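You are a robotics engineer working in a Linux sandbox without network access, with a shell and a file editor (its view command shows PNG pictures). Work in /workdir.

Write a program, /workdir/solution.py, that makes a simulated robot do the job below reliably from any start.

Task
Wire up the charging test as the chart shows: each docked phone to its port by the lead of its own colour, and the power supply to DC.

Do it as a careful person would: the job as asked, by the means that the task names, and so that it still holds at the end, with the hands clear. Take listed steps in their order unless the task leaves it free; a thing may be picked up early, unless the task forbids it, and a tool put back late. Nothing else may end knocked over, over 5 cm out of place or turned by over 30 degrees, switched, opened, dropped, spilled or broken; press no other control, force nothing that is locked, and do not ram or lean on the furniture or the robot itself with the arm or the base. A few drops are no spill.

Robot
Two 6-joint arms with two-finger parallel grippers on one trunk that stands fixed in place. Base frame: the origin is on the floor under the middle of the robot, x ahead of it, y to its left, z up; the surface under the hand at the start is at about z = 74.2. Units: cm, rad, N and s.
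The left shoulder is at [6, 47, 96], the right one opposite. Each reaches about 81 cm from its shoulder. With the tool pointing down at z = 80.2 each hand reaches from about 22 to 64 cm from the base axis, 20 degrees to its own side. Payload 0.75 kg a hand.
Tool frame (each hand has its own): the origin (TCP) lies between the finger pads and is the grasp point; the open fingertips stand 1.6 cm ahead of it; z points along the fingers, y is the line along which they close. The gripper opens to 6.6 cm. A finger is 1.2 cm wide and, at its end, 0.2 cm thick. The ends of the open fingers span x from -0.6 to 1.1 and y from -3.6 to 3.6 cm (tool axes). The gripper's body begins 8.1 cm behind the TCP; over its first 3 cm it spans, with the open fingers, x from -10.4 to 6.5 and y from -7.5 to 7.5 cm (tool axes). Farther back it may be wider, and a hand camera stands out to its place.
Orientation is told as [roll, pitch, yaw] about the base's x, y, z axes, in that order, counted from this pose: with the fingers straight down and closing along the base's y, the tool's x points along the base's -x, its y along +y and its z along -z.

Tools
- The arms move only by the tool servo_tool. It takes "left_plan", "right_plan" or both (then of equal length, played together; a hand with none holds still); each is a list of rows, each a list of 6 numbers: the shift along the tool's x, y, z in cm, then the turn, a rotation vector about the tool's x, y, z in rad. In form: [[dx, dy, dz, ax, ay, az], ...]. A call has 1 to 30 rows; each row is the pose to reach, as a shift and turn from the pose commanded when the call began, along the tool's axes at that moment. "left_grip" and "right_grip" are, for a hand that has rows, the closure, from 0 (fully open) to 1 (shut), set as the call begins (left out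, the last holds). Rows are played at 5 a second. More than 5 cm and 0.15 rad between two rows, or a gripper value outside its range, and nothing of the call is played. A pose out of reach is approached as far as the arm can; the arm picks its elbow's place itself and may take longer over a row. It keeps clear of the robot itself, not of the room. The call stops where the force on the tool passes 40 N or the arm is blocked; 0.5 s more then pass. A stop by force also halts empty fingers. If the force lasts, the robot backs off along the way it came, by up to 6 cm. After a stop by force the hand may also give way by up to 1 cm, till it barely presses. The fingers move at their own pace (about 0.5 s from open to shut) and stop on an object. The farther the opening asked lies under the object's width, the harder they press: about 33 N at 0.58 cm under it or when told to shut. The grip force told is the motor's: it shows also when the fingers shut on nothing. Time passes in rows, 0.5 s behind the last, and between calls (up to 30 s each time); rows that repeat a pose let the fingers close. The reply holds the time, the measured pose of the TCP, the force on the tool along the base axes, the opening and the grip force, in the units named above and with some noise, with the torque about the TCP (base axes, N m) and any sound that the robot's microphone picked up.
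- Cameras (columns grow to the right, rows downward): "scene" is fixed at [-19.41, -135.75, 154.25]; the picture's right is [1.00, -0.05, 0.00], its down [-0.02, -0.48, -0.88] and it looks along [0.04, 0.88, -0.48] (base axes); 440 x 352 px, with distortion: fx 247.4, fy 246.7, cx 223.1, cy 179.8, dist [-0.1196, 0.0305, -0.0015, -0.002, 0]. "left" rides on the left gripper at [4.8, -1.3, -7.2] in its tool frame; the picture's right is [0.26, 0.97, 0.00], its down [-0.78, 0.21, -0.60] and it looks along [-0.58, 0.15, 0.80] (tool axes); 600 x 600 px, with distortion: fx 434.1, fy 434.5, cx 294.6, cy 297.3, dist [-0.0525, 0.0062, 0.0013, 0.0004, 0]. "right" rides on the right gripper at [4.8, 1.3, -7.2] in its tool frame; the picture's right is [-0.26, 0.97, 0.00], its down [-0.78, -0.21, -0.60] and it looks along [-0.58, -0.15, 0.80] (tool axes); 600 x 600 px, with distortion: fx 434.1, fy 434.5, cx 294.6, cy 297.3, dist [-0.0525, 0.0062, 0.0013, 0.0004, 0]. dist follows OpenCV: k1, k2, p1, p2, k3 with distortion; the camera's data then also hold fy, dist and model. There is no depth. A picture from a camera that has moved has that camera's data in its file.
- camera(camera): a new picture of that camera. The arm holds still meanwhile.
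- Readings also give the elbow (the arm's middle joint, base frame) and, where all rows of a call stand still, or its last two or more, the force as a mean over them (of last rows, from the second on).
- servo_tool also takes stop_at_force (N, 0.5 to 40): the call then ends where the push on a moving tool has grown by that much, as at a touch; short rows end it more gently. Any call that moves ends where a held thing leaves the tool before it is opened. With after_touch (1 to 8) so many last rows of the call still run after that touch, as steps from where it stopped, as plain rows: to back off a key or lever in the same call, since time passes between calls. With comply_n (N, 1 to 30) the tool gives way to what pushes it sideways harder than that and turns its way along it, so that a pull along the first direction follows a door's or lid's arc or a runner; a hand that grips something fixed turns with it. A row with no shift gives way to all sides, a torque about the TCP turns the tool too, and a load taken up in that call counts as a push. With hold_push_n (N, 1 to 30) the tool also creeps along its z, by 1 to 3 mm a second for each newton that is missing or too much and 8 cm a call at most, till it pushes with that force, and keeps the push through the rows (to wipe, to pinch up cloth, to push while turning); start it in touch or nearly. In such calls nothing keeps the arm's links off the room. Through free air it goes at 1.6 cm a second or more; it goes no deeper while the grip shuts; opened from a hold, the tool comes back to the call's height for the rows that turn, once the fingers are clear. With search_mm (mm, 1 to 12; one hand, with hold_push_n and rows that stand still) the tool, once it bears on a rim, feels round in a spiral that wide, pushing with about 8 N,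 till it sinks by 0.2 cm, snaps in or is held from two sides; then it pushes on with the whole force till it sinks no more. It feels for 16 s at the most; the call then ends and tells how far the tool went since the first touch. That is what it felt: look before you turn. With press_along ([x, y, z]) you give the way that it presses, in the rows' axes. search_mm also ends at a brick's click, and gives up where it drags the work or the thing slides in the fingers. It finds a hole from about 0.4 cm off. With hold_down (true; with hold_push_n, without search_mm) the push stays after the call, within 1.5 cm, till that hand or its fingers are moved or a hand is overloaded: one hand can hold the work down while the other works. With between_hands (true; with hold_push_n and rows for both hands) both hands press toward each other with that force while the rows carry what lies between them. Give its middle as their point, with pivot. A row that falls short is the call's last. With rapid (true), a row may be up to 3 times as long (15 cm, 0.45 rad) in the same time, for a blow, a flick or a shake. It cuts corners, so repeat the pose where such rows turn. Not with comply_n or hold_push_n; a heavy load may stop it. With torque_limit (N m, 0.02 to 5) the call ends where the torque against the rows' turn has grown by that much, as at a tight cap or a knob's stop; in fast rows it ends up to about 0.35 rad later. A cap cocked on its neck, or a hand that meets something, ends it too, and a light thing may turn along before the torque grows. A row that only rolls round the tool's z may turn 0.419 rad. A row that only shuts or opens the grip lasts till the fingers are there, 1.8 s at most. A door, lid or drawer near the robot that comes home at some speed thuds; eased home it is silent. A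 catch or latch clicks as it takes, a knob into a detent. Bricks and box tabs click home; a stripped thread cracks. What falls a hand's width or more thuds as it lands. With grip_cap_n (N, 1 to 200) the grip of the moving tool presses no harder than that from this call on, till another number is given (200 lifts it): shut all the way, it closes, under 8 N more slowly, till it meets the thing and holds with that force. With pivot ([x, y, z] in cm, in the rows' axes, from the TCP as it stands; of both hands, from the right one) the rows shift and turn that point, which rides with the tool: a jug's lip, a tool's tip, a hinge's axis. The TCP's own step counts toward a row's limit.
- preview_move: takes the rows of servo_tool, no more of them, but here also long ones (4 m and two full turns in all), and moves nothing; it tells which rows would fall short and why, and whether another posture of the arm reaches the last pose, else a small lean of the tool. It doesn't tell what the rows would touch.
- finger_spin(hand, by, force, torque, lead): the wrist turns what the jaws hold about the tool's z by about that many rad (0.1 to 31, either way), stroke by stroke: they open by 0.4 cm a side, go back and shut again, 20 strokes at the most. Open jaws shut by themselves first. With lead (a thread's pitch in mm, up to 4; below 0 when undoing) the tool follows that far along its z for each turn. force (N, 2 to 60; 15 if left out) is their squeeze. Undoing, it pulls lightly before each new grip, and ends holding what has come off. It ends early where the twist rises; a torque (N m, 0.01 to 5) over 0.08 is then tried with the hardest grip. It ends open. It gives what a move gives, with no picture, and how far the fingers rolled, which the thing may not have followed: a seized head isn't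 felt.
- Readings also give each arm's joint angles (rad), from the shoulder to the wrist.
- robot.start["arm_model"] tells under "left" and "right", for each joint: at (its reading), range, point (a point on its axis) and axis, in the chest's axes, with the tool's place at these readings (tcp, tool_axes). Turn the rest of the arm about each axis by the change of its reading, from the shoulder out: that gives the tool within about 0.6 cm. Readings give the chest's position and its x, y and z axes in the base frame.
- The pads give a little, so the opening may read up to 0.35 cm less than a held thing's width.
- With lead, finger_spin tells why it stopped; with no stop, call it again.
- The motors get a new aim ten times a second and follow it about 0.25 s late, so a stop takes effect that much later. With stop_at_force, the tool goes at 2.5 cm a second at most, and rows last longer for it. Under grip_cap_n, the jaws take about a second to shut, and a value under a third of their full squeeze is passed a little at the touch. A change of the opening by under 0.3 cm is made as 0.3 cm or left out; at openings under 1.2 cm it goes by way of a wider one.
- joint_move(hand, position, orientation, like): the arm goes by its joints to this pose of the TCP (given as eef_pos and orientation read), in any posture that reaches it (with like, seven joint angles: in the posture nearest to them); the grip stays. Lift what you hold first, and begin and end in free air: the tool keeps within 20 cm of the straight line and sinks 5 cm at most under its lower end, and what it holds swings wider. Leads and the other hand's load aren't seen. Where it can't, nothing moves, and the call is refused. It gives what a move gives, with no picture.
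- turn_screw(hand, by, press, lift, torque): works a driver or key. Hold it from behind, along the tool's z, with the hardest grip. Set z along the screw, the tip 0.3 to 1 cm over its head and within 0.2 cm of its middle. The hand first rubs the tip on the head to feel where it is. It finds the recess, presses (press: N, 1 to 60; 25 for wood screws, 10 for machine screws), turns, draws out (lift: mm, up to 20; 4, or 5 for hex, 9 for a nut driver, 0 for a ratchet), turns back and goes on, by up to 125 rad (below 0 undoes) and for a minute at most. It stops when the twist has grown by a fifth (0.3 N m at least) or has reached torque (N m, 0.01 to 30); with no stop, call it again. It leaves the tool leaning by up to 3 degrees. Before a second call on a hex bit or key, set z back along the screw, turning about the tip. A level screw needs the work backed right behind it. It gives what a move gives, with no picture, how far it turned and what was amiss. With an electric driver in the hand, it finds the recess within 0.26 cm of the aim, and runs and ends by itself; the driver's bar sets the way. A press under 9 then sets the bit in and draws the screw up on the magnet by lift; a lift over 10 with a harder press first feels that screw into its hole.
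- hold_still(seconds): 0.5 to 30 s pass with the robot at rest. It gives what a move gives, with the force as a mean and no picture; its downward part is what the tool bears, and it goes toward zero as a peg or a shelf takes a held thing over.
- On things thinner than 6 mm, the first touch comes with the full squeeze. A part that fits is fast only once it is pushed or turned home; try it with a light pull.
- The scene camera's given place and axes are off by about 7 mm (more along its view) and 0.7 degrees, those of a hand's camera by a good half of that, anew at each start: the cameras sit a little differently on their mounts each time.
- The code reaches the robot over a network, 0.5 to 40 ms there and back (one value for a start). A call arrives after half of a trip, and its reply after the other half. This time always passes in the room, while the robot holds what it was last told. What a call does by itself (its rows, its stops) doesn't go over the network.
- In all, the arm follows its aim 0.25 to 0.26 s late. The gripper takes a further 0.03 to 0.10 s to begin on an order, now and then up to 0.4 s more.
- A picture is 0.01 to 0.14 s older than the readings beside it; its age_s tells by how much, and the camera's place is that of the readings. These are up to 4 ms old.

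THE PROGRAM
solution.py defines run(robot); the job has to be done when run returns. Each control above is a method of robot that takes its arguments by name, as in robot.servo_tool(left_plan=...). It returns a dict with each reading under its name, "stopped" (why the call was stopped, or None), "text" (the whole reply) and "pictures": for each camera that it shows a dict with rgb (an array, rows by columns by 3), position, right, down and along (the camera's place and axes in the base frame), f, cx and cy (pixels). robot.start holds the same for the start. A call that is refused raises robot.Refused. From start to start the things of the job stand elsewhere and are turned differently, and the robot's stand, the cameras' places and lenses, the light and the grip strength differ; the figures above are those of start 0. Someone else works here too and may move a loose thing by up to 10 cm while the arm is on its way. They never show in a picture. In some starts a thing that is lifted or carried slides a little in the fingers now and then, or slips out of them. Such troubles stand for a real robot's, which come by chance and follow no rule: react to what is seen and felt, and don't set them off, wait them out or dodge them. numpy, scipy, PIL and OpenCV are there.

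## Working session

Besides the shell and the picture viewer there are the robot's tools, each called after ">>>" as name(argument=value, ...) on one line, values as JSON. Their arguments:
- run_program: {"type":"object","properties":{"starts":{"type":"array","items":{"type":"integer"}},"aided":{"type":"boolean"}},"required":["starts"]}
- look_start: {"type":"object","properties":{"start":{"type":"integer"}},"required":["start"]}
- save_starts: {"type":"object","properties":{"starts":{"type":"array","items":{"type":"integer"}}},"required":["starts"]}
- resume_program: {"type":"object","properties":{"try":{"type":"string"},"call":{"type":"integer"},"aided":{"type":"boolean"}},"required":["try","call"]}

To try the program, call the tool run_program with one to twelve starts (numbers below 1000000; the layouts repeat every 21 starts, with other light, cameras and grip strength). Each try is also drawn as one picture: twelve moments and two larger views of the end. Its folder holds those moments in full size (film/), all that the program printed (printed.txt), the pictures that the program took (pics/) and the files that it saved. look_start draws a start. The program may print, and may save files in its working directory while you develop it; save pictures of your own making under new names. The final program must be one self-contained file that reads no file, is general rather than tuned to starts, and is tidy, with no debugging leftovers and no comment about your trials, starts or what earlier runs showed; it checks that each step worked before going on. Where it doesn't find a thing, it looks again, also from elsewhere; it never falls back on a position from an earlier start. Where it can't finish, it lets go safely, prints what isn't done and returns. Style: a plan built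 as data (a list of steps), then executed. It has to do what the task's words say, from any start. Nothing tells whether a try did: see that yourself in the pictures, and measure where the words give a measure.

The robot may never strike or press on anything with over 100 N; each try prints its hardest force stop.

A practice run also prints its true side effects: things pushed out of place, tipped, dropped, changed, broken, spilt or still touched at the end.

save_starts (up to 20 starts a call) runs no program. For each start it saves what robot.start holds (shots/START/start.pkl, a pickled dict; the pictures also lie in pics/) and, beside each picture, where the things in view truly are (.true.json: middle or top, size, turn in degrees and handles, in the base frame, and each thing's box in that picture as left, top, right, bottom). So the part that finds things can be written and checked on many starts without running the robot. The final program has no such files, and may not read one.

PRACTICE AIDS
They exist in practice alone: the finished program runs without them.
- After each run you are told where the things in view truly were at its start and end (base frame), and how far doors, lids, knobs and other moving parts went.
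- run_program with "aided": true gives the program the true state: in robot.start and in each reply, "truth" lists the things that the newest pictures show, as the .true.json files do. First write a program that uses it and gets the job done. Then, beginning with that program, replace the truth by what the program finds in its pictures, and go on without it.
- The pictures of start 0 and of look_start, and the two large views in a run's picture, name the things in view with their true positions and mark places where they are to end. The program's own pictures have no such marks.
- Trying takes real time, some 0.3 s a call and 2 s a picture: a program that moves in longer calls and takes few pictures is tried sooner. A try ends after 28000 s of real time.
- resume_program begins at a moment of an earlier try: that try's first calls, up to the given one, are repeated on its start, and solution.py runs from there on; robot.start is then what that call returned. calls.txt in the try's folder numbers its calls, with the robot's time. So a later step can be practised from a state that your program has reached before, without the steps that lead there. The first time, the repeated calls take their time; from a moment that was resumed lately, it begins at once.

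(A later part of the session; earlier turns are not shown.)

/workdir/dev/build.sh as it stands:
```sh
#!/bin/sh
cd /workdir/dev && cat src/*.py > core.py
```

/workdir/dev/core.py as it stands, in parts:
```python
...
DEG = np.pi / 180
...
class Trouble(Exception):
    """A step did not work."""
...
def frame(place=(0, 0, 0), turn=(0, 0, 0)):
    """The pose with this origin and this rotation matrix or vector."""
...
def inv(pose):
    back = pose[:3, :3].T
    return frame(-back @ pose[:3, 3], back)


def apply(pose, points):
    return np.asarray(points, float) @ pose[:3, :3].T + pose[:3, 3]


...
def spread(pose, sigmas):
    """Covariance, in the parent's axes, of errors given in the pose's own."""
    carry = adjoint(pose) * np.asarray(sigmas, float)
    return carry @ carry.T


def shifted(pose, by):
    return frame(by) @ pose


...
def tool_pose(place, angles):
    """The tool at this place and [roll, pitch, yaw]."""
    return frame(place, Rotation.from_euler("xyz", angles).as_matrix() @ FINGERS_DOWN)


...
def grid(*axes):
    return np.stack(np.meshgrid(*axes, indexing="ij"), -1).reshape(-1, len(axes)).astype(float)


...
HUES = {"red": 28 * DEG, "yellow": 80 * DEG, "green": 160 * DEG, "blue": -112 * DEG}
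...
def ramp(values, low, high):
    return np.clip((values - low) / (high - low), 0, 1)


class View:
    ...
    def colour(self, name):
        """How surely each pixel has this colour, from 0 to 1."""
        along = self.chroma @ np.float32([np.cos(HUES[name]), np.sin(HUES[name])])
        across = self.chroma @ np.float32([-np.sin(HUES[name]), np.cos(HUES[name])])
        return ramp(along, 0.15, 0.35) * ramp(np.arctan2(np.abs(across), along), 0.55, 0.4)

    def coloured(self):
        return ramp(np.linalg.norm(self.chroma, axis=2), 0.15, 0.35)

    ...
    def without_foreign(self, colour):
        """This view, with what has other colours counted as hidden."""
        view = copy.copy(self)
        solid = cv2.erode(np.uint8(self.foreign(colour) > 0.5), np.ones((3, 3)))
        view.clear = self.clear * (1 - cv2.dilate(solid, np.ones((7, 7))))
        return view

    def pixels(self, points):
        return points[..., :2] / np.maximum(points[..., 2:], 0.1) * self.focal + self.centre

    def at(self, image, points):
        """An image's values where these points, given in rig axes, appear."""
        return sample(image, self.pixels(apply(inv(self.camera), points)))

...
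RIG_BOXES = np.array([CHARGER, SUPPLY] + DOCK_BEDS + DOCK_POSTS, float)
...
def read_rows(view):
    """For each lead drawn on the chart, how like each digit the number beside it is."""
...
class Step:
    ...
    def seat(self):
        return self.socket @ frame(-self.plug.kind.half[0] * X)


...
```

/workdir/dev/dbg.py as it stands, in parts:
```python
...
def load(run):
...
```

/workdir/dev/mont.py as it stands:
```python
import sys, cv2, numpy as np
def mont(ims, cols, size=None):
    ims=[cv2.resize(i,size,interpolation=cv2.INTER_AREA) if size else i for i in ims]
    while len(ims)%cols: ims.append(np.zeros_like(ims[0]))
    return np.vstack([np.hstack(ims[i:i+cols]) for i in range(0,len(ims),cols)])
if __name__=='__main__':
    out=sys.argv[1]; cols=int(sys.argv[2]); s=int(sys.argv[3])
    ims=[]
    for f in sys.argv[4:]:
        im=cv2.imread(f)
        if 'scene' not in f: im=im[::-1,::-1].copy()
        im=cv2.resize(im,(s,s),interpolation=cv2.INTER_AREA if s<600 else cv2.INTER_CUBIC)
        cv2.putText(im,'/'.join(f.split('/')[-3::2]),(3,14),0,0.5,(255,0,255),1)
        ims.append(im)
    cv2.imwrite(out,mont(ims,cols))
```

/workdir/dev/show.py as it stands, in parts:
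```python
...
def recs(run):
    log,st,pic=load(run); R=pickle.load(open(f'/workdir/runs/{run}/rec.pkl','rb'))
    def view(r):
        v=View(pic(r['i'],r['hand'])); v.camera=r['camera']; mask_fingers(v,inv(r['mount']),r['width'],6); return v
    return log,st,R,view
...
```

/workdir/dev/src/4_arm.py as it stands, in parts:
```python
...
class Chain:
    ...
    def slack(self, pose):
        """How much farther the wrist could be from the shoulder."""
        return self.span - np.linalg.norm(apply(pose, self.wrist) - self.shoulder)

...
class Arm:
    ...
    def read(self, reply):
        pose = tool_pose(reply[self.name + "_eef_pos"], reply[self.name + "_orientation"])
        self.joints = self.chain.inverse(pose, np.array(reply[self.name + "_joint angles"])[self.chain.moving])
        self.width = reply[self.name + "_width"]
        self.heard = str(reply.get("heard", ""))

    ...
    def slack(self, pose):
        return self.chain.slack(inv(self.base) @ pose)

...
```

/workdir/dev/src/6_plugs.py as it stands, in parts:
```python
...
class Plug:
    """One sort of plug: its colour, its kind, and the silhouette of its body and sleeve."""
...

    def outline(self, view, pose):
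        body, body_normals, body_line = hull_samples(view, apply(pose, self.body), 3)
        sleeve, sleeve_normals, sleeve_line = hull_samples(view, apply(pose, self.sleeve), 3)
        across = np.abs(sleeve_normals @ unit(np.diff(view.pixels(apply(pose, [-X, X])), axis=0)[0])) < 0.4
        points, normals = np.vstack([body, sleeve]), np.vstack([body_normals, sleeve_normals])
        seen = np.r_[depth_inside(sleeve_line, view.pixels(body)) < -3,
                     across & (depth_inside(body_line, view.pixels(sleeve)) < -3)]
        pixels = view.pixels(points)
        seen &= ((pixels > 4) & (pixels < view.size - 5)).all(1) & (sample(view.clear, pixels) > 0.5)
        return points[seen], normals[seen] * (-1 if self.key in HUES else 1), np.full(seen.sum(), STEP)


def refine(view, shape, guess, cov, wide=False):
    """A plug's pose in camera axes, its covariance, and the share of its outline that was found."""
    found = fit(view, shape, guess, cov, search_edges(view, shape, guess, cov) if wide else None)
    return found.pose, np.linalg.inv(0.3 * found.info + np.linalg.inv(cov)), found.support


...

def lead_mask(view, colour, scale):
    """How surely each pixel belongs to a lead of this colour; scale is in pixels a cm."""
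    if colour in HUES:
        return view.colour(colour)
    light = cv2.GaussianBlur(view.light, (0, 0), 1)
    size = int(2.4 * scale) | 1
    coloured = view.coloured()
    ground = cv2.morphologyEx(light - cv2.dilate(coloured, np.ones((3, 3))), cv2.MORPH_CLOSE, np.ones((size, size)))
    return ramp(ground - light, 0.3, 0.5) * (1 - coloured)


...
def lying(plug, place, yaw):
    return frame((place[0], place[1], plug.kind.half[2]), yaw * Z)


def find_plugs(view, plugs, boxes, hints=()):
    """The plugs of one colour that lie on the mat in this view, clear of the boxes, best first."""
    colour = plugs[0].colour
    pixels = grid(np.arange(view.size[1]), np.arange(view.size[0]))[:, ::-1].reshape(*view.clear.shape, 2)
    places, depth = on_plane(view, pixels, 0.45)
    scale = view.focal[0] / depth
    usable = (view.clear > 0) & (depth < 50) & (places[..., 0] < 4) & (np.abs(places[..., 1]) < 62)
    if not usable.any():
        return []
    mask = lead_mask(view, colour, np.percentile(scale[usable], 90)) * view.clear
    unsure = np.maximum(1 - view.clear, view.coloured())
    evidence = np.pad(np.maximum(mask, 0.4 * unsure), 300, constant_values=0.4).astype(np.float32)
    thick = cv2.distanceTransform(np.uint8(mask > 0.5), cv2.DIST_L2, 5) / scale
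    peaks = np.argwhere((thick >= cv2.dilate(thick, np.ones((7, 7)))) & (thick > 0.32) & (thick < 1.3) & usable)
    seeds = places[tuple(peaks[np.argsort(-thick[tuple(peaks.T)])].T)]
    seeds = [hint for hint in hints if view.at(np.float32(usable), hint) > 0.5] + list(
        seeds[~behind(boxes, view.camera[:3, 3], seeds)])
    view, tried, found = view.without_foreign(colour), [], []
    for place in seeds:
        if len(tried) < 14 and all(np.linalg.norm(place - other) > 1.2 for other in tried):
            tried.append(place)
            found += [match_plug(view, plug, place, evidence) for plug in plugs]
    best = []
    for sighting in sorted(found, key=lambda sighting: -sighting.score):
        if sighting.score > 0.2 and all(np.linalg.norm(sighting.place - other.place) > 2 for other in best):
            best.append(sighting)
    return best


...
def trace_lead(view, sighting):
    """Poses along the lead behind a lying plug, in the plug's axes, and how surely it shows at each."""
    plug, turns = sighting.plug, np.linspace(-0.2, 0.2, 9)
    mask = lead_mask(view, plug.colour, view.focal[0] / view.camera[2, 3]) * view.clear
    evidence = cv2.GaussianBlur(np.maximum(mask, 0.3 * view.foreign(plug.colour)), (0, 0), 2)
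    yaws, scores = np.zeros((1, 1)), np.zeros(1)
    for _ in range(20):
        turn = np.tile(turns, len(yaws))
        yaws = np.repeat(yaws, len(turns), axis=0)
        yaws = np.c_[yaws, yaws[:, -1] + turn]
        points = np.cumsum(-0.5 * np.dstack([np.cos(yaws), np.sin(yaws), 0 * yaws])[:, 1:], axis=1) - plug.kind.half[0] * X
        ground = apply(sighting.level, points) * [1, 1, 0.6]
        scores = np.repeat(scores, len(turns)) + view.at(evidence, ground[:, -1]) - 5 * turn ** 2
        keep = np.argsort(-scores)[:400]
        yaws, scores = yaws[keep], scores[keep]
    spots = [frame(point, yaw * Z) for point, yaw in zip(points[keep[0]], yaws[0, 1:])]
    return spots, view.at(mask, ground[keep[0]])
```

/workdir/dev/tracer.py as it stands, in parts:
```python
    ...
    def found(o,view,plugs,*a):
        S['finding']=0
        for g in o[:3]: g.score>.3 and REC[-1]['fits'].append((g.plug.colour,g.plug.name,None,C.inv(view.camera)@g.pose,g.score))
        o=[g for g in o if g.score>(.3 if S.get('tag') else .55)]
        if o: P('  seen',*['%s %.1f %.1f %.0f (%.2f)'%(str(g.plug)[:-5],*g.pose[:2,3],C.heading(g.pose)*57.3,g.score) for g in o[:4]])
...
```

View /workdir/dev/z.png

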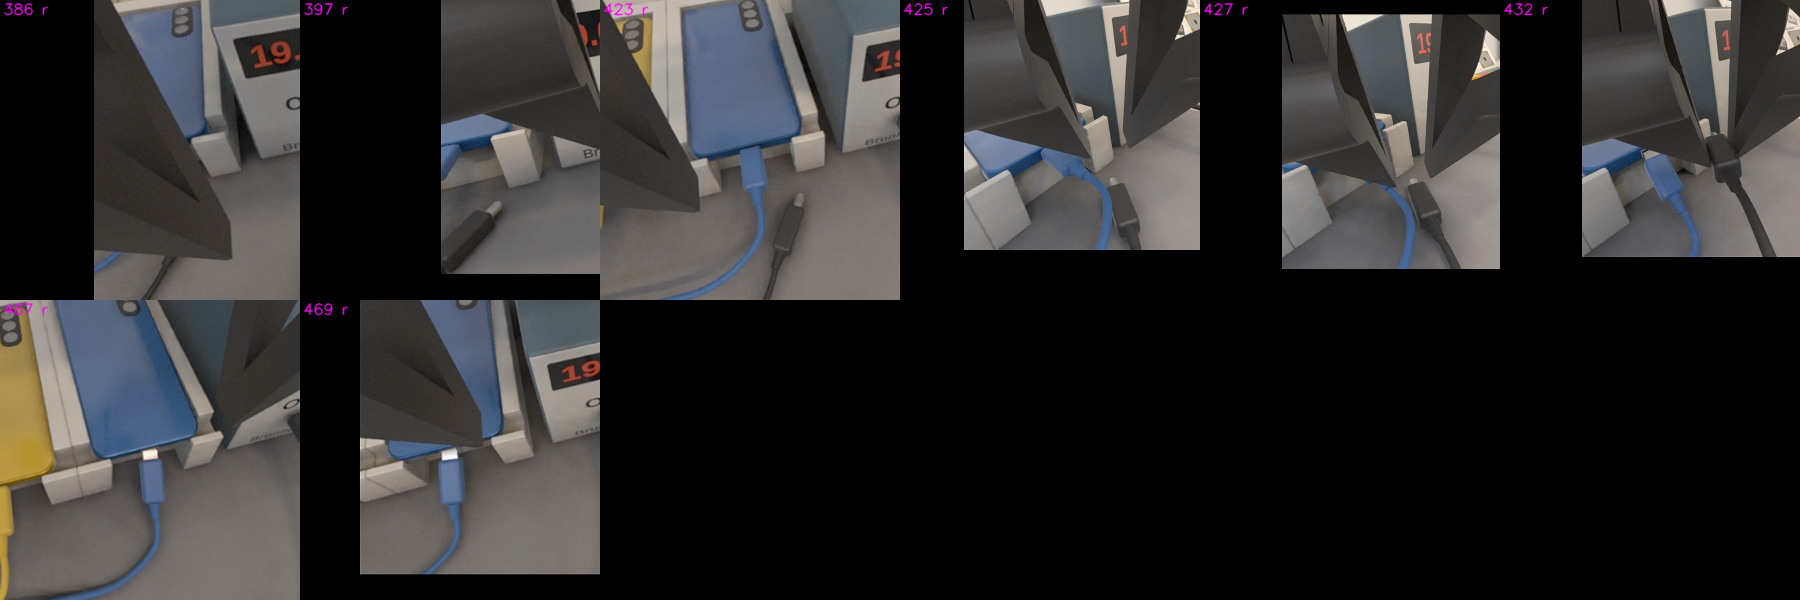

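```bash
cd /workdir/dev; python3 - <<'E'
from dbg import *
for run,a,b,h in (('017_start5',479,486,'right'),('017_start2',272,278,'left')):
  log,st,pic=load(run)
  for i in range(a,b):
    o=log[i][2]
    if 't' in o: print(i,o[h+'_eef_pos'],o[h+'_ft_force'],o[h+'_width'],o[h+'_grasp_force'],o.get('heard'))
E
grep -n "seen" ../runs/017_start5/out.txt | head -24 | cut -c1-150; sed -n 1,400p ../runs/017_start5/out.txt | awk '$1<=31' | grep -c rows; RAW=1 python3 show.py 017_start5 6 330 0-31
```

```text
480 [29.5, -28.13, 80.51] [0.5, 0.2, 2.2] 1.35 0.1 None
481 [29.55, -28.06, 77.66] [0.3, 0.1, 1.1] 1.35 0.1 None
482 [28.99, -28.38, 77.1] [0.3, 0.4, 1.5] 1.35 0.0 None
483 [28.84, -28.44, 75.99] [-0.1, -1.2, 3.4] 1.33 0.0 None
484 [28.87, -28.4, 75.99] [0.2, -1.0, 3.1] 0.06 32.2 None
485 [28.63, -28.65, 75.99] [-4.2, -3.3, 16.0] 0.82 0.0 None
273 [40.99, -3.98, 77.25] [-2.5, 3.2, 2.2] 2.69 0.1 None
274 [40.94, -4.03, 76.22] [-2.0, 3.5, 0.9] 2.69 0.1 None
275 [41.02, -4.12, 76.28] [-1.7, 1.4, 1.6] 0.7 25.1 None
276 [41.06, -4.09, 76.26] [-3.1, 3.6, 1.5] 1.49 0.0 None
277 [39.79, -2.63, 82.86] [4.1, -6.7, -3.1] 1.49 0.0 None
1:   0   seen red slim -10.1 13.4 19 (0.97)
2:   0   seen yellow slim -7.3 18.3 6 (0.93) yellow wide -6.4 9.3 6 (0.63)
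3:   0   seen green wide -5.6 26.2 -31 (0.91) green slim -1.0 34.0 -29 (0.82)
4:   0   seen red wide -7.2 4.9 19 (0.72)
5:   0   seen blue slim -5.8 -11.6 -1 (0.98) blue wide -5.9 -20.6 -1 (0.95)
6:   0   seen black round -12.4 -16.5 -34 (0.75)
7:   3   seen yellow slim -7.3 18.2 6 (0.96)
8:   3   seen green wide -5.6 26.1 -31 (0.92) green slim -1.1 33.9 -30 (0.89)
9:   5   seen red slim -10.0 13.5 19 (0.95) red wide -7.2 4.9 18 (0.78)
10:   5   seen yellow slim -7.3 18.3 6 (0.91) yellow wide -6.4 9.3 6 (0.90)
11:  12   seen blue wide -5.9 -20.5 -1 (0.96)
12:  12   seen black round -17.4 -24.0 -34 (0.93)
13:  14   seen blue slim -5.8 -11.6 -1 (0.96) blue wide -5.9 -20.6 -1 (0.95)
14:  14   seen black round -12.4 -16.6 -33 (0.85) black round -17.4 -24.2 -35 (0.70)
22:  34   seen red wide -7.2 4.9 18 (0.97) red slim -10.0 13.5 19 (0.68)
34:  68   seen yellow wide -6.4 9.3 6 (0.95) yellow slim -7.3 18.3 6 (0.93)
41:  84   seen yellow wide -11.9 21.4 58 (0.94) yellow slim -7.3 18.2 6 (0.93)
48: 100   seen yellow wide -14.2 24.1 71 (0.90)
55: 116   seen yellow slim -7.3 18.3 6 (0.96) yellow wide -10.2 22.0 43 (0.92)
62: 132   seen yellow wide -14.0 24.7 70 (0.91)
69: 149   seen blue slim -5.8 -11.6 -0 (1.00) blue wide -5.9 -20.6 -1 (1.00)
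81: 182   seen blue slim -6.0 -11.5 -11 (0.97)
93: 217   seen yellow slim -7.3 18.3 6 (0.95) yellow wide -9.1 23.0 37 (0.90)
100: 234   seen yellow slim -15.7 -4.1 -54 (0.96)
5
[0, 0, 3, 5, 7, 9, 12, 14, 16, 18, 20, 23, 26, 28, 31]
```

View /workdir/dev/z.png

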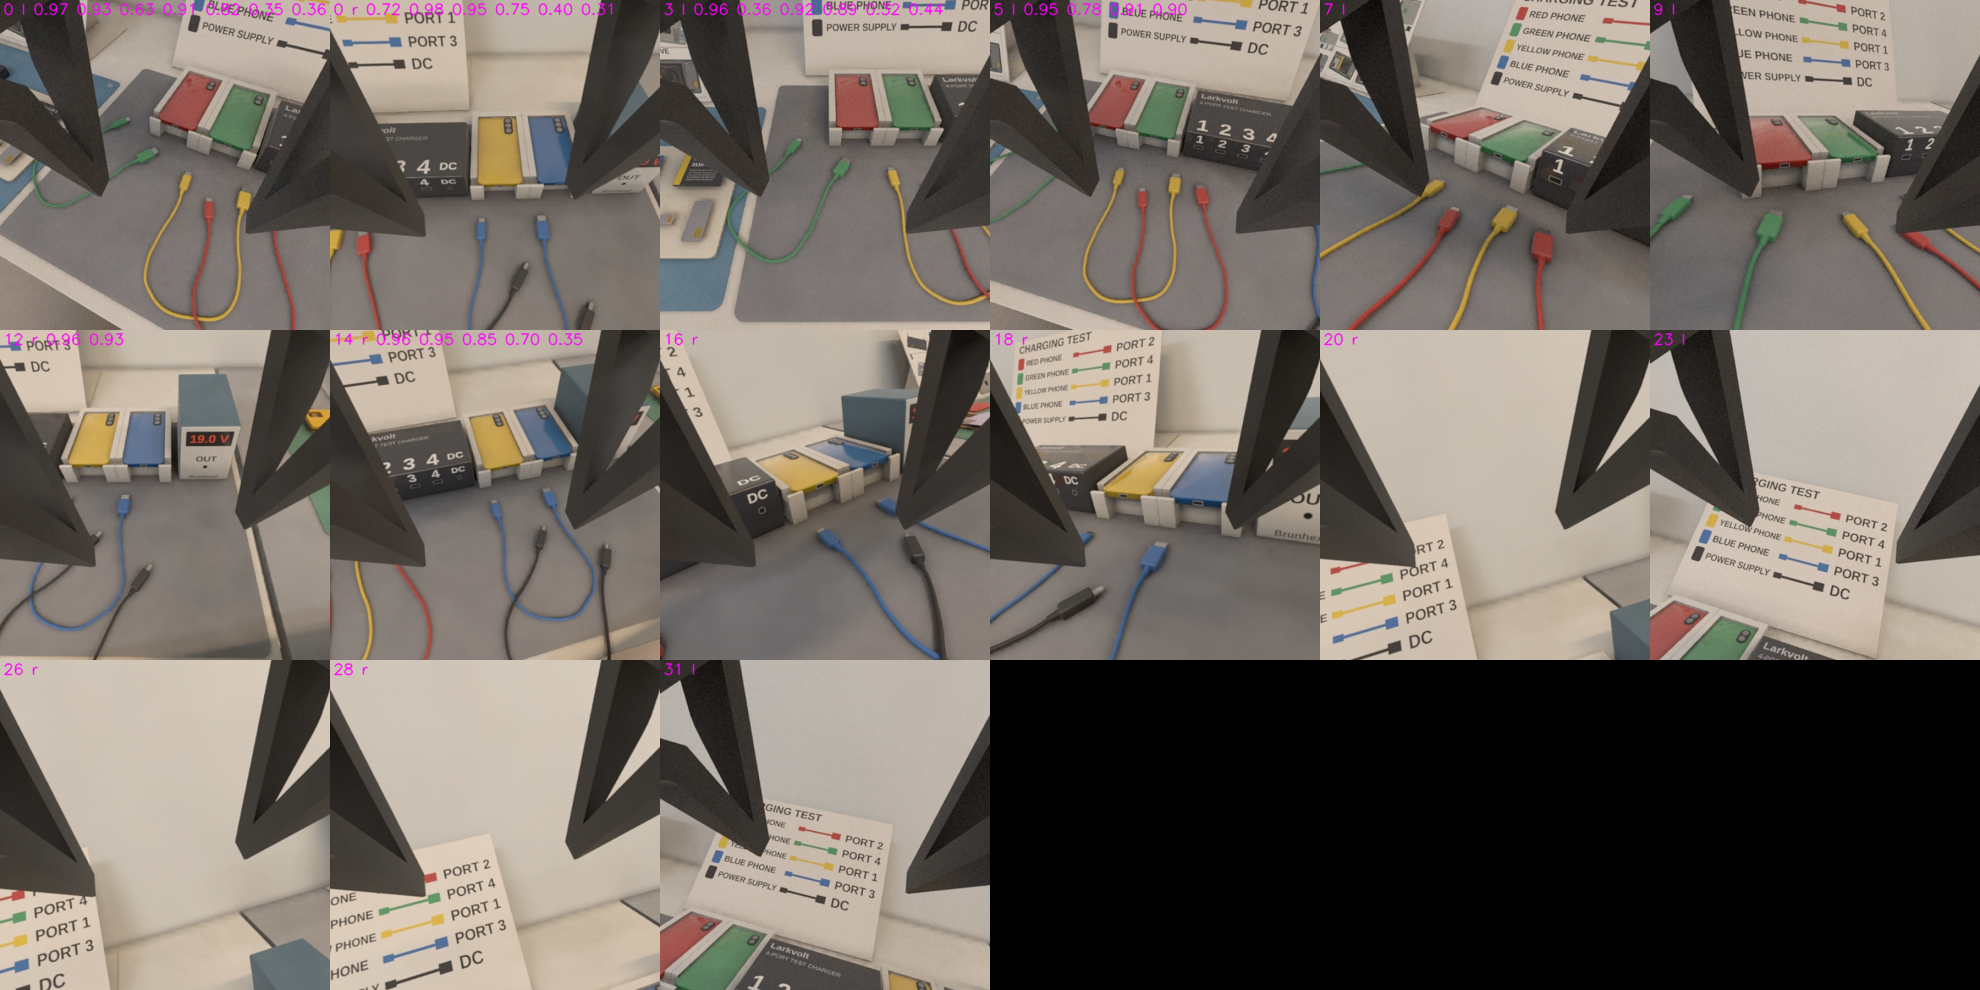

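```bash
cd /workdir/dev; cp -r src src_017; cat > src/8_ways.py <<'E'
# --------------------------------------------------------- ways to take a plug

FINGER_END = 1.647
CORD = 0.25
MAT_FRONT, MAT_SIDE = -25, 39
LEAD_REACH = 35
PLUGGING_TILTS, SHIFTING_TILTS, CORD_TILTS = (30, 36, 22, 41), (12, 0), (10, 0, 20, 32)
GRIPPER = np.vstack([grid(np.linspace(-10.4, 6.5, 9), np.linspace(-7.5, 7.5, 9), [-8.1]),
                     grid([4, 6.5], [-3, 0, 3], [-5.5])])


def hand_points(opening):
    """Points on the tapered fingers and on the gripper's body, in tool axes."""
    back, along, out, side = grid(np.arange(0, 7, 0.6), np.linspace(0, 1, 5), [0, 0.5, 1], [1, -1]).T
    fingers = np.c_[along - 0.15 + back * (0.56 * along - 0.35),
                    side * (opening / 2 + out * (0.2 + 0.41 * back)),
                    FINGER_END - back]
    return np.vstack([fingers, GRIPPER])


def meets(points, boxes):
    points = np.reshape(points, (-1, 1, 3))
    return ((points > boxes[:, 0] - 0.2) & (points < boxes[:, 1] + 0.2)).all(2).any()


@dataclass
class Grasp:
    """How a hand takes a plug.

    The spot, in the plug's axes, is where the fingers' front corners come. They close on
    something of this half width, from this gap, and draw it back by drag before lifting.
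    """
    arm: Arm
    plug: Plug
    tilt: float
    spot: np.ndarray
    half: float
    gap: float
    drag: float = 0.0

    @classmethod
    def usual(cls, arm, plug, degrees, gap=0.7):
        return cls(arm, plug, degrees * DEG, frame(0.6 * X), plug.kind.half[1], gap)

    @property
    def by_body(self):
        return self.half > CORD

    @property
    def opening(self):
        return 2 * (self.half + self.gap)

    @property
    def tool(self):
        """The tool's pose in the plug's axes."""
        height = FINGER_END * np.cos(self.tilt) + 0.95 * np.sin(self.tilt) - self.plug.kind.half[2]
        return self.spot @ tool_pose((-1.6 * np.sin(self.tilt), 0, height), (0, -self.tilt, 0))

    def drawn(self, pose, part=1.0):
        """The plug's pose after this part of the drag."""
        return shifted(pose, -part * self.drag * (pose @ self.spot)[:3, 0])

    def strain(self, pose, boxes=RIG_BOXES):
        """How awkward it is to come down on the plug at this pose; endless if the hand would meet a box."""
        points = apply(pose @ self.tool, hand_points(self.opening))
        if meets(points + np.arange(5)[:, None, None] * Z, boxes):
            return np.inf
        return self.arm.strain(pose @ self.tool)

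    def slacks(self, places, yaws):
        """The arm's slack for each of many poses of the plug on the mat."""
        chain, wrist = self.arm.chain, apply(self.tool, self.arm.chain.wrist)
        wrists = places + Rotation.from_rotvec(yaws[:, None] * Z).apply(wrist)
        return chain.span - np.linalg.norm(wrists - apply(self.arm.base, chain.shoulder), axis=1)


def clutter_in(view):
    """How surely each pixel shows a lead; what the fingers hide counts a little."""
    leads = np.maximum(view.coloured(), lead_mask(view, "black"))
    return np.where(view.clear > 0, leads, np.float32(0.2))


class Surroundings:
    """What lies on and around a plug, as a view from above shows it."""

    def __init__(self, view, sighting):
        self.view, self.plug, self.pose = view, sighting.plug, sighting.level
        self.lead, self.lead_shows = trace_lead(view, sighting)
        to_camera = inv(view.camera) @ sighting.pose

        def filled(*clouds):
            image = np.zeros(view.clear.shape, np.uint8)
            for cloud in clouds:
                corners = np.int32(np.round(view.pixels(apply(to_camera, cloud))))
                cv2.fillConvexPoly(image, cv2.convexHull(corners), 1)
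            return image > 0

        cord = [apply(spot, grid([-0.4, 0.4], [-0.35, 0.35], [-0.35, 0])) for spot in self.lead]
        own = filled(self.plug.body * 1.15, self.plug.sleeve * [1, 1.3, 1.3], *cord)
        foreign = cv2.erode(view.foreign(self.plug.colour), np.ones((2, 2)))
        self.clutter = np.where(own, foreign, clutter_in(view))
        alike = lead_mask(view, self.plug.colour) * view.clear > 0.5
        touching = np.uint8(alike & ~own & filled(self.plug.body * [1.9, 1.8, 1.5]))
        touching = cv2.findNonZero(cv2.erode(touching, np.ones((4, 4))))
        if touching is not None:
            cv2.fillConvexPoly(self.clutter, cv2.convexHull(touching), 1)

    def clutter_at(self, points):
        return self.view.at(self.clutter, apply(self.pose, points))

    def hindrance(self, spot, half, gap):
        """How much lies where the fingers would come down, and how much would be caught between them."""
        lengthwise, crosswise = np.linspace(-1.8, 0.2, 11), np.linspace(-1, 1, 17)
        weights = np.where(lengthwise > -1.1, 1, 0.3)

        def share(reach):
            points = apply(spot, grid(lengthwise, reach * crosswise, [0]))
            return self.clutter_at(points).reshape(len(lengthwise), -1).mean(1)

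        return (20 * share(half + gap + 0.2) + 5 * ramp(share(half), 0.08, 0.25)) @ weights / weights.sum()

    def drag(self, spot, boxes):
        """How far the plug must be drawn back to come out from under what is over it, ahead of this spot."""
        nose = self.plug.nose[0, 3]
        line = [(x, 0, 0) for x in np.arange(-1.4, nose, 0.2)] + [pose[:3, 3] for pose in self.lead]
        line = np.array([point for point in line if point[0] > spot[0, 3] - 0.5])
        points = line[:, None] + np.linspace(-1, 1, 9)[:, None] * (self.plug.kind.half[1] + 0.2) * Y
        if self.clutter_at(points).mean(1).max() < 0.2 and not meets(apply(self.pose, points) + 2.7 * Z, boxes):
            return 0.0
        return min(nose - spot[0, 3] + 2.5, max((self.pose @ spot)[0, 3] - MAT_FRONT, 2))

    def holds(self):
        """Each (spot, half width, gap) at which the plug can be taken, with what speaks against it."""
        holds = [((frame(along * X), self.plug.kind.half[1], gap), abs(along - 0.6) + (0.7 - gap))
                 for along in (0.6, 0.9, 0.2, -0.2) for gap in (0.7, 0.35)]
        holds += [((spot, CORD, 0.45), 1 + 0.1 * index + 4 * (1 - self.lead_shows[index:index + 3].mean()))
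                  for index, spot in enumerate(self.lead[:-2]) if index > 0]
        return [(hold, cost + self.hindrance(*hold)) for hold, cost in holds]


def plugging_grasps(arms, plug, seat):
    """The usual grasps with which the plug can be put into its seat."""
    grasps = [Grasp.usual(arm, plug, tilt) for arm in arms for tilt in PLUGGING_TILTS]
    return [grasp for grasp in grasps if grasp.strain(seat) < np.inf]


def choose_grasp(arms, sighting, seat, boxes, around=None, failed=(), detour=2.0):
    """The best grasp of a lying plug, and whether it also serves to plug it in; None if there is none."""
    plug, pose = sighting.plug, sighting.level
    holds = around.holds() if around else [((frame(0.6 * X), plug.kind.half[1], 0.7), 0)]
    able = [grasp.arm for grasp in plugging_grasps(arms, plug, seat)]
    options = []
    for (hold, cost), arm in itertools.product(holds, arms):
        tilts = PLUGGING_TILTS + SHIFTING_TILTS if hold[1] > CORD else CORD_TILTS
        for rank, tilt in enumerate(tilts):
            grasp = Grasp(arm, plug, tilt * DEG, *hold)
            own = cost + 0.3 * rank + sum(1.2 * (old.by_body == grasp.by_body) + 0.3 * (old.arm is arm)
                                          + 0.5 * np.allclose(old.spot, grasp.spot, atol=0.2) for old in failed)
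            options.append((own + detour + 1.2 * (arm not in able), grasp, False))
            if grasp.by_body and tilt in PLUGGING_TILTS and arm in able:
                options.append((own, grasp, True))
    best, chosen = np.inf, None
    for cost, grasp, direct in sorted(options, key=lambda option: option[0]):
        if cost - 0.3 < best and grasp.arm.slack(pose @ grasp.tool) > 0:
            grasp.drag = around.drag(grasp.spot, boxes) if around else 0.0
            parts = (0, 0.5, 1) if grasp.drag else (0,)
            cost += max(grasp.strain(grasp.drawn(pose, part), boxes) for part in parts)
            cost += grasp.strain(seat) if direct else 0
            if cost < best:
                best, chosen = cost, (grasp, direct)
    return chosen


def resting_places(arms, grasp, seat, start, tether):
    """Poses on the mat to which this grasp can bring the plug, and how ill each suits plugging it in.

    Let go, a plug swings into line with its stiff lead. The tether, if any, is where its other end is fast.
    """
    places = grid(np.arange(-21, -8), np.arange(1 - MAT_SIDE, MAT_SIDE), [grasp.plug.kind.half[2]])
    away = places - apply(start, -15 * X)
    swung = np.arctan2(away[:, 1], away[:, 0])
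    yaws = np.clip(swung, -75 * DEG, 75 * DEG)
    takers = plugging_grasps(arms, grasp.plug, seat)
    if not takers:
        raise Trouble("neither hand reaches the socket")
    slacks = [np.max([taker.slacks(places, swung + turn * DEG) for taker in takers], axis=0) for turn in (-20, 20)]
    unfit = 0.6 * np.maximum(2 - np.min(slacks, axis=0), 0) + 0.5 * np.maximum(np.abs(swung) - 1, 0)
    far = np.linalg.norm(places - start[:3, 3], axis=1)
    costs = unfit + 0.04 * far if grasp.by_body else 0.1 * unfit + 0.2 * far
    costs[grasp.slacks(places, yaws) < 1.2] = np.inf
    if tether is not None:
        costs += 2 * np.maximum(np.linalg.norm(places - tether, axis=1) - LEAD_REACH, 0)
    best = np.argsort(costs)[:130]
    return [lying(grasp.plug, places[index], yaws[index]) for index in best], costs[best]


E
python3 - <<'E'
p='src/6_plugs.py'; s=open(p).read()
s=s.replace('''def lead_mask(view, colour, scale):
    """How surely each pixel belongs to a lead of this colour; scale is in pixels a cm."""
    if colour in HUES:
        return view.colour(colour)
    light = cv2.GaussianBlur(view.light, (0, 0), 1)
    size = int(2.4 * scale) | 1
''','''def lead_mask(view, colour, distance=None):
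    """How surely each pixel belongs to a lead of this colour; black ones are told by their size."""
    if colour in HUES:
        return view.colour(colour)
    light = cv2.GaussianBlur(view.light, (0, 0), 1)
    size = int(2.4 * view.focal[0] / (distance or view.camera[2, 3])) | 1
''')
s=s.replace("mask = lead_mask(view, colour, np.percentile(scale[usable], 90)) * view.clear","mask = lead_mask(view, colour, np.percentile(depth[usable], 10)) * view.clear")
s=s.replace("mask = lead_mask(view, plug.colour, view.focal[0] / view.camera[2, 3]) * view.clear","mask = lead_mask(view, plug.colour) * view.clear")
s=s.replace('''    def outline(self, view, pose):
        body, body_normals''','''    def shows(self, view, pose):
        """The share of its body, at this pose in rig axes, that has its colour in the view."""
        points = apply(pose, grid(np.linspace(-0.9, 0.5, 8), np.linspace(-0.35, 0.35, 5), [0.1]))
        return view.at(lead_mask(view, self.colour) * view.clear, points).mean()

    def outline(self, view, pose):
        body, body_normals''')
open(p,'w').write(s)
E
sh build.sh; cat > t11.py <<'E'
from show import *
PH=dict(red=23.5,green=14.5,yellow=-14.5,blue=-23.5); CH=dict(red=3.5,green=-3.5,yellow=7,blue=0)
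S=[(Plug(c,'slim'),(0,PH[c],3.4)) for c in PH]+[(Plug(c,'wide'),(.05,CH[c],3.14)) for c in PH]+[(Plug('black','round'),p) for p in ((.05,-7,3.14),(.03,-33.5,3.18))]
for run in ('017_start0','017_start2','017_start5'):
    log,st,R,view=recs(run); print(run)
    for r in R:
        if r['i']<=31:
            rows=read_rows(view(r)); 
            if rows: print('  ',r['i'],{c:(int(v.argmax()+1),round(float(v.max()),2),round(float(np.sort(v)[-2]),2)) for c,v in rows.items()})
    for plug,p in S:
        out=[]; seat=frame(p)@frame(-plug.kind.half[0]*X)
        for r in [r for r in R if r['width']>6][-9:]:
            v=view(r); g=inv(v.camera)@seat
            if g[2,3]<3 or v.at(v.clear,apply(seat,grid([-2,0,1.3],[-.8,.8],[0]))).min()<.5: continue
            v=v.without_foreign(plug.colour)
            T,_,sup=refine(v,plug,g,spread(g,[.3,.05,.03,.03,.04,.03]),True)
            out.append('%d: %.2f s%.2f c%.2f'%(r['i'],-(inv(g)@T)[0,3],sup,plug.shows(v,seat)))
        print(plug,p[1],' | '.join(out))
E
python3 t11.py
```

```text
017_start0
   0 {'yellow': (1, 0.83, 0.15), 'green': (4, 0.82, 0.08), 'blue': (3, 0.69, 0.39)}
   9 {'red': (2, 0.7, 0.32), 'yellow': (1, 0.79, 0.19), 'green': (4, 0.65, 0.05), 'blue': (3, 0.62, 0.34)}
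   12 {'blue': (3, 0.81, 0.39)}
   14 {'blue': (3, 0.68, 0.4)}
   18 {'yellow': (1, 0.82, 0.13), 'green': (4, 0.84, 0.06), 'blue': (3, 0.71, 0.36)}
   20 {'red': (2, 0.8, 0.31), 'yellow': (1, 0.85, 0.16), 'green': (4, 0.88, 0.1), 'blue': (3, 0.82, 0.49)}
red slim plug 23.5 460: 0.16 s0.75 c1.00
green slim plug 14.5 460: 0.09 s0.71 c1.00 | 462: 0.10 s0.66 c1.00
yellow slim plug -14.5 465: -0.18 s0.62 c1.00 | 467: -0.02 s0.70 c1.00
blue slim plug -23.5 423: -0.27 s0.60 c1.00 | 467: 0.65 s0.19 c0.80
red wide plug 3.5 317: 0.08 s0.52 c1.00 | 465: 0.04 s0.74 c1.00
green wide plug -3.5 317: 0.00 s0.00 c0.00 | 465: 0.06 s0.67 c1.00
yellow wide plug 7 317: 0.10 s0.52 c1.00 | 462: 0.03 s0.55 c1.00 | 465: 0.04 s0.71 c1.00
blue wide plug 0 317: 0.13 s0.54 c1.00 | 465: 0.13 s0.73 c1.00
black round plug -7 317: 0.31 s0.11 c1.00 | 465: -0.36 s0.55 c0.00
black round plug -33.5 386: 0.13 s0.17 c0.01 | 467: 0.07 s0.75 c1.00 | 469: 0.07 s0.74 c0.97
017_start2
   0 {'blue': (3, 0.82, 0.48)}
   9 {'red': (2, 0.71, 0.31), 'yellow': (1, 0.77, 0.23), 'green': (4, 0.65, -0.04), 'blue': (3, 0.75, 0.43)}
   12 {'blue': (3, 0.86, 0.47)}
   14 {'blue': (3, 0.73, 0.42)}
   16 {'red': (2, 0.78, 0.31), 'yellow': (1, 0.81, 0.14), 'green': (4, 0.84, 0.02), 'blue': (3, 0.67, 0.38)}
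   20 {'red': (2, 0.77, 0.32), 'yellow': (1, 0.78, 0.18), 'green': (4, 0.9, 0.06), 'blue': (3, 0.77, 0.37)}
red slim plug 23.5 492: 0.13 s0.71 c1.00
green slim plug 14.5 456: -0.29 s0.54 c1.00 | 474: -0.29 s0.53 c1.00 | 492: 0.05 s0.64 c1.00 | 494: -0.20 s0.63 c1.00
yellow slim plug -14.5 459: -0.45 s0.15 c0.00 | 477: -0.44 s0.14 c0.00 | 497: -0.35 s0.12 c0.00
blue slim plug -23.5 499: -0.25 s0.60 c1.00 | 501: 0.06 s0.70 c1.00
red wide plug 3.5 456: 0.13 s0.58 c1.00 | 459: 0.07 s0.62 c1.00 | 474: 0.11 s0.58 c1.00 | 477: 0.07 s0.61 c1.00 | 494: 0.09 s0.73 c1.00
green wide plug -3.5 459: 0.08 s0.54 c1.00 | 477: 0.04 s0.55 c1.00 | 494: 0.03 s0.72 c1.00
yellow wide plug 7 456: 0.12 s0.50 c1.00 | 474: 0.14 s0.50 c1.00 | 494: 0.03 s0.70 c1.00
blue wide plug 0 456: 0.14 s0.56 c1.00 | 459: 0.10 s0.62 c1.00 | 474: 0.14 s0.57 c1.00 | 477: 0.09 s0.64 c1.00 | 494: 0.11 s0.74 c1.00
black round plug -7 459: 0.19 s0.06 c0.75 | 477: 0.18 s0.06 c0.76 | 494: -0.40 s0.08 c0.05 | 497: -0.85 s0.13 c0.88
black round plug -33.5 501: 0.10 s0.74 c0.96
017_start5
   0 {'yellow': (1, 0.82, 0.17), 'blue': (3, 0.81, 0.43)}
   5 {'blue': (3, 0.72, 0.42)}
   9 {'red': (2, 0.75, 0.29), 'yellow': (1, 0.83, 0.19), 'green': (4, 0.69, 0.04), 'blue': (3, 0.67, 0.38)}
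   12 {'blue': (3, 0.68, 0.42)}
   14 {'blue': (3, 0.75, 0.4)}
   18 {'red': (2, 0.66, 0.4), 'yellow': (1, 0.82, 0.11), 'green': (1, 0.33, 0.23), 'blue': (3, 0.67, 0.34)}
   20 {'yellow': (1, 0.8, 0.13), 'blue': (3, 0.77, 0.48)}
   23 {'blue': (3, 0.81, 0.43)}
   26 {'yellow': (1, 0.83, 0.15), 'blue': (3, 0.83, 0.48)}
   28 {'yellow': (1, 0.84, 0.17), 'green': (4, 0.82, 0.09), 'blue': (3, 0.82, 0.46)}
   31 {'red': (2, 0.85, 0.38), 'yellow': (1, 0.82, 0.13), 'blue': (3, 0.78, 0.34)}
red slim plug 23.5 541: -0.36 s0.12 c0.00 | 543: -0.47 s0.14 c0.00 | 549: -0.31 s0.08 c0.00
green slim plug 14.5 549: -0.19 s0.65 c1.00 | 551: -0.28 s0.57 c1.00
yellow slim plug -14.5 554: 0.22 s0.67 c1.00
blue slim plug -23.5 556: -0.19 s0.62 c1.00
red wide plug 3.5 554: 0.03 s0.74 c1.00
green wide plug -3.5 554: 0.06 s0.67 c1.00
yellow wide plug 7 551: 0.06 s0.03 c0.00 | 554: -0.00 s0.00 c0.00
blue wide plug 0 554: 0.05 s0.73 c1.00
black round plug -7 554: -0.38 s0.52 c0.00
black round plug -33.5 556: 0.04 s0.09 c0.01 | 558: 0.07 s0.09 c0.03
```

```bash
cd /workdir/dev; python3 - <<'E'
p='src/6_plugs.py'; s=open(p).read()
s=s.replace('''@dataclass
class Sighting:''','''def standing_out(view, plug, seat):
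    """How far a plug stands out of its seat, by the outline of its rear half, and the share of that found."""
    view, home = view.without_foreign(plug.colour), inv(view.camera) @ seat
    front = view.pixels(apply(home, grid([-0.3, 3], [-1.5, 1.5], [-0.5, 0.5])))
    cv2.fillConvexPoly(view.clear, cv2.convexHull(np.int32(front)), 0)
    cov = spread(home, [0.12, 0.08, 0.04, 0.03, 0.04, 0.04])
    fits = [refine(view, plug, home @ frame(-gap * X), cov) for gap in np.arange(0, plug.kind.tip + 0.1, 0.2)]
    pose, _, support = max(fits, key=lambda found: found[2])
    return -(inv(home) @ pose)[0, 3], support


@dataclass
class Sighting:''')
s=s.replace("grid(np.linspace(-0.9, 0.5, 8), np.linspace(-0.35, 0.35, 5), [0.1])","grid(np.linspace(-1.1, -0.3, 5), np.linspace(-0.35, 0.35, 5), [0.1])")
open(p,'w').write(s)
p='t11.py'; s=open(p).read()
s=s.replace("if r['i']<=31","if 0").replace('''            v=v.without_foreign(plug.colour)
            T,_,sup=refine(v,plug,g,spread(g,[.3,.05,.03,.03,.04,.03]),True)
''','''            if abs(v.camera[1,3]-p[1])>12: continue
            gap,sup=standing_out(v,plug,seat)
''').replace("-(inv(g)@T)[0,3]","gap")
open(p,'w').write(s)
E
sh build.sh; python3 t11.py
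```

```text
017_start0
red slim plug 23.5 460: 0.13 s0.76 c1.00
green slim plug 14.5 460: 0.01 s0.75 c0.99 | 462: 0.05 s0.72 c1.00
yellow slim plug -14.5 465: -0.03 s0.75 c1.00 | 467: -0.03 s0.76 c1.00
blue slim plug -23.5 423: -0.03 s0.76 c1.00 | 467: 0.47 s0.02 c0.65
red wide plug 3.5 317: 0.22 s0.66 c1.00 | 465: 0.02 s0.76 c1.00
green wide plug -3.5 317: 0.00 s0.00 c0.00 | 465: 0.07 s0.73 c1.00
yellow wide plug 7 317: 0.37 s0.64 c1.00 | 462: 0.04 s0.69 c1.00 | 465: 0.03 s0.76 c1.00
blue wide plug 0 317: 0.36 s0.63 c1.00 | 465: 0.13 s0.76 c1.00
black round plug -7 317: 0.28 s0.13 c1.00 | 465: -0.00 s0.73 c0.00
black round plug -33.5 386: 0.60 s0.02 c0.15 | 469: 0.03 s0.75 c0.82
017_start2
red slim plug 23.5 492: 0.03 s0.76 c1.00
green slim plug 14.5 456: 0.11 s0.70 c1.00 | 474: 0.11 s0.70 c1.00 | 492: 0.01 s0.75 c0.98 | 494: 0.01 s0.75 c1.00
yellow slim plug -14.5 497: -0.00 s0.00 c0.00
blue slim plug -23.5 499: -0.02 s0.76 c1.00 | 501: -0.02 s0.76 c1.00
red wide plug 3.5 456: 0.27 s0.67 c1.00 | 459: 0.14 s0.67 c1.00 | 474: 0.17 s0.70 c1.00 | 477: 0.06 s0.67 c1.00 | 494: 0.08 s0.76 c1.00
green wide plug -3.5 459: 0.12 s0.63 c1.00 | 477: 0.11 s0.63 c1.00 | 494: 0.01 s0.75 c0.98
yellow wide plug 7 456: 0.17 s0.64 c1.00 | 474: 0.40 s0.65 c1.00 | 494: 0.03 s0.76 c1.00
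blue wide plug 0 456: 0.21 s0.71 c1.00 | 459: 0.17 s0.66 c1.00 | 474: 0.19 s0.71 c1.00 | 477: 0.15 s0.68 c1.00 | 494: 0.11 s0.76 c1.00
black round plug -7 459: 0.82 s0.02 c0.82 | 477: 0.41 s0.01 c0.83 | 494: 0.00 s0.00 c0.00 | 497: -0.02 s0.03 c0.70
black round plug -33.5 501: 0.08 s0.75 c0.91
017_start5
red slim plug 23.5 541: 0.00 s0.00 c0.00 | 543: -0.00 s0.00 c0.00 | 549: 0.00 s0.00 c0.00
green slim plug 14.5 549: -0.06 s0.75 c1.00 | 551: -0.02 s0.74 c1.00
yellow slim plug -14.5 554: 0.04 s0.75 c1.00
blue slim plug -23.5 556: -0.04 s0.76 c1.00
red wide plug 3.5 554: 0.02 s0.76 c1.00
green wide plug -3.5 554: 0.06 s0.73 c1.00
yellow wide plug 7 551: 0.00 s0.00 c0.00 | 554: -0.00 s0.00 c0.00
blue wide plug 0 554: 0.04 s0.75 c1.00
black round plug -7 554: 0.03 s0.74 c0.00
black round plug -33.5 558: -0.00 s0.00 c0.00
```

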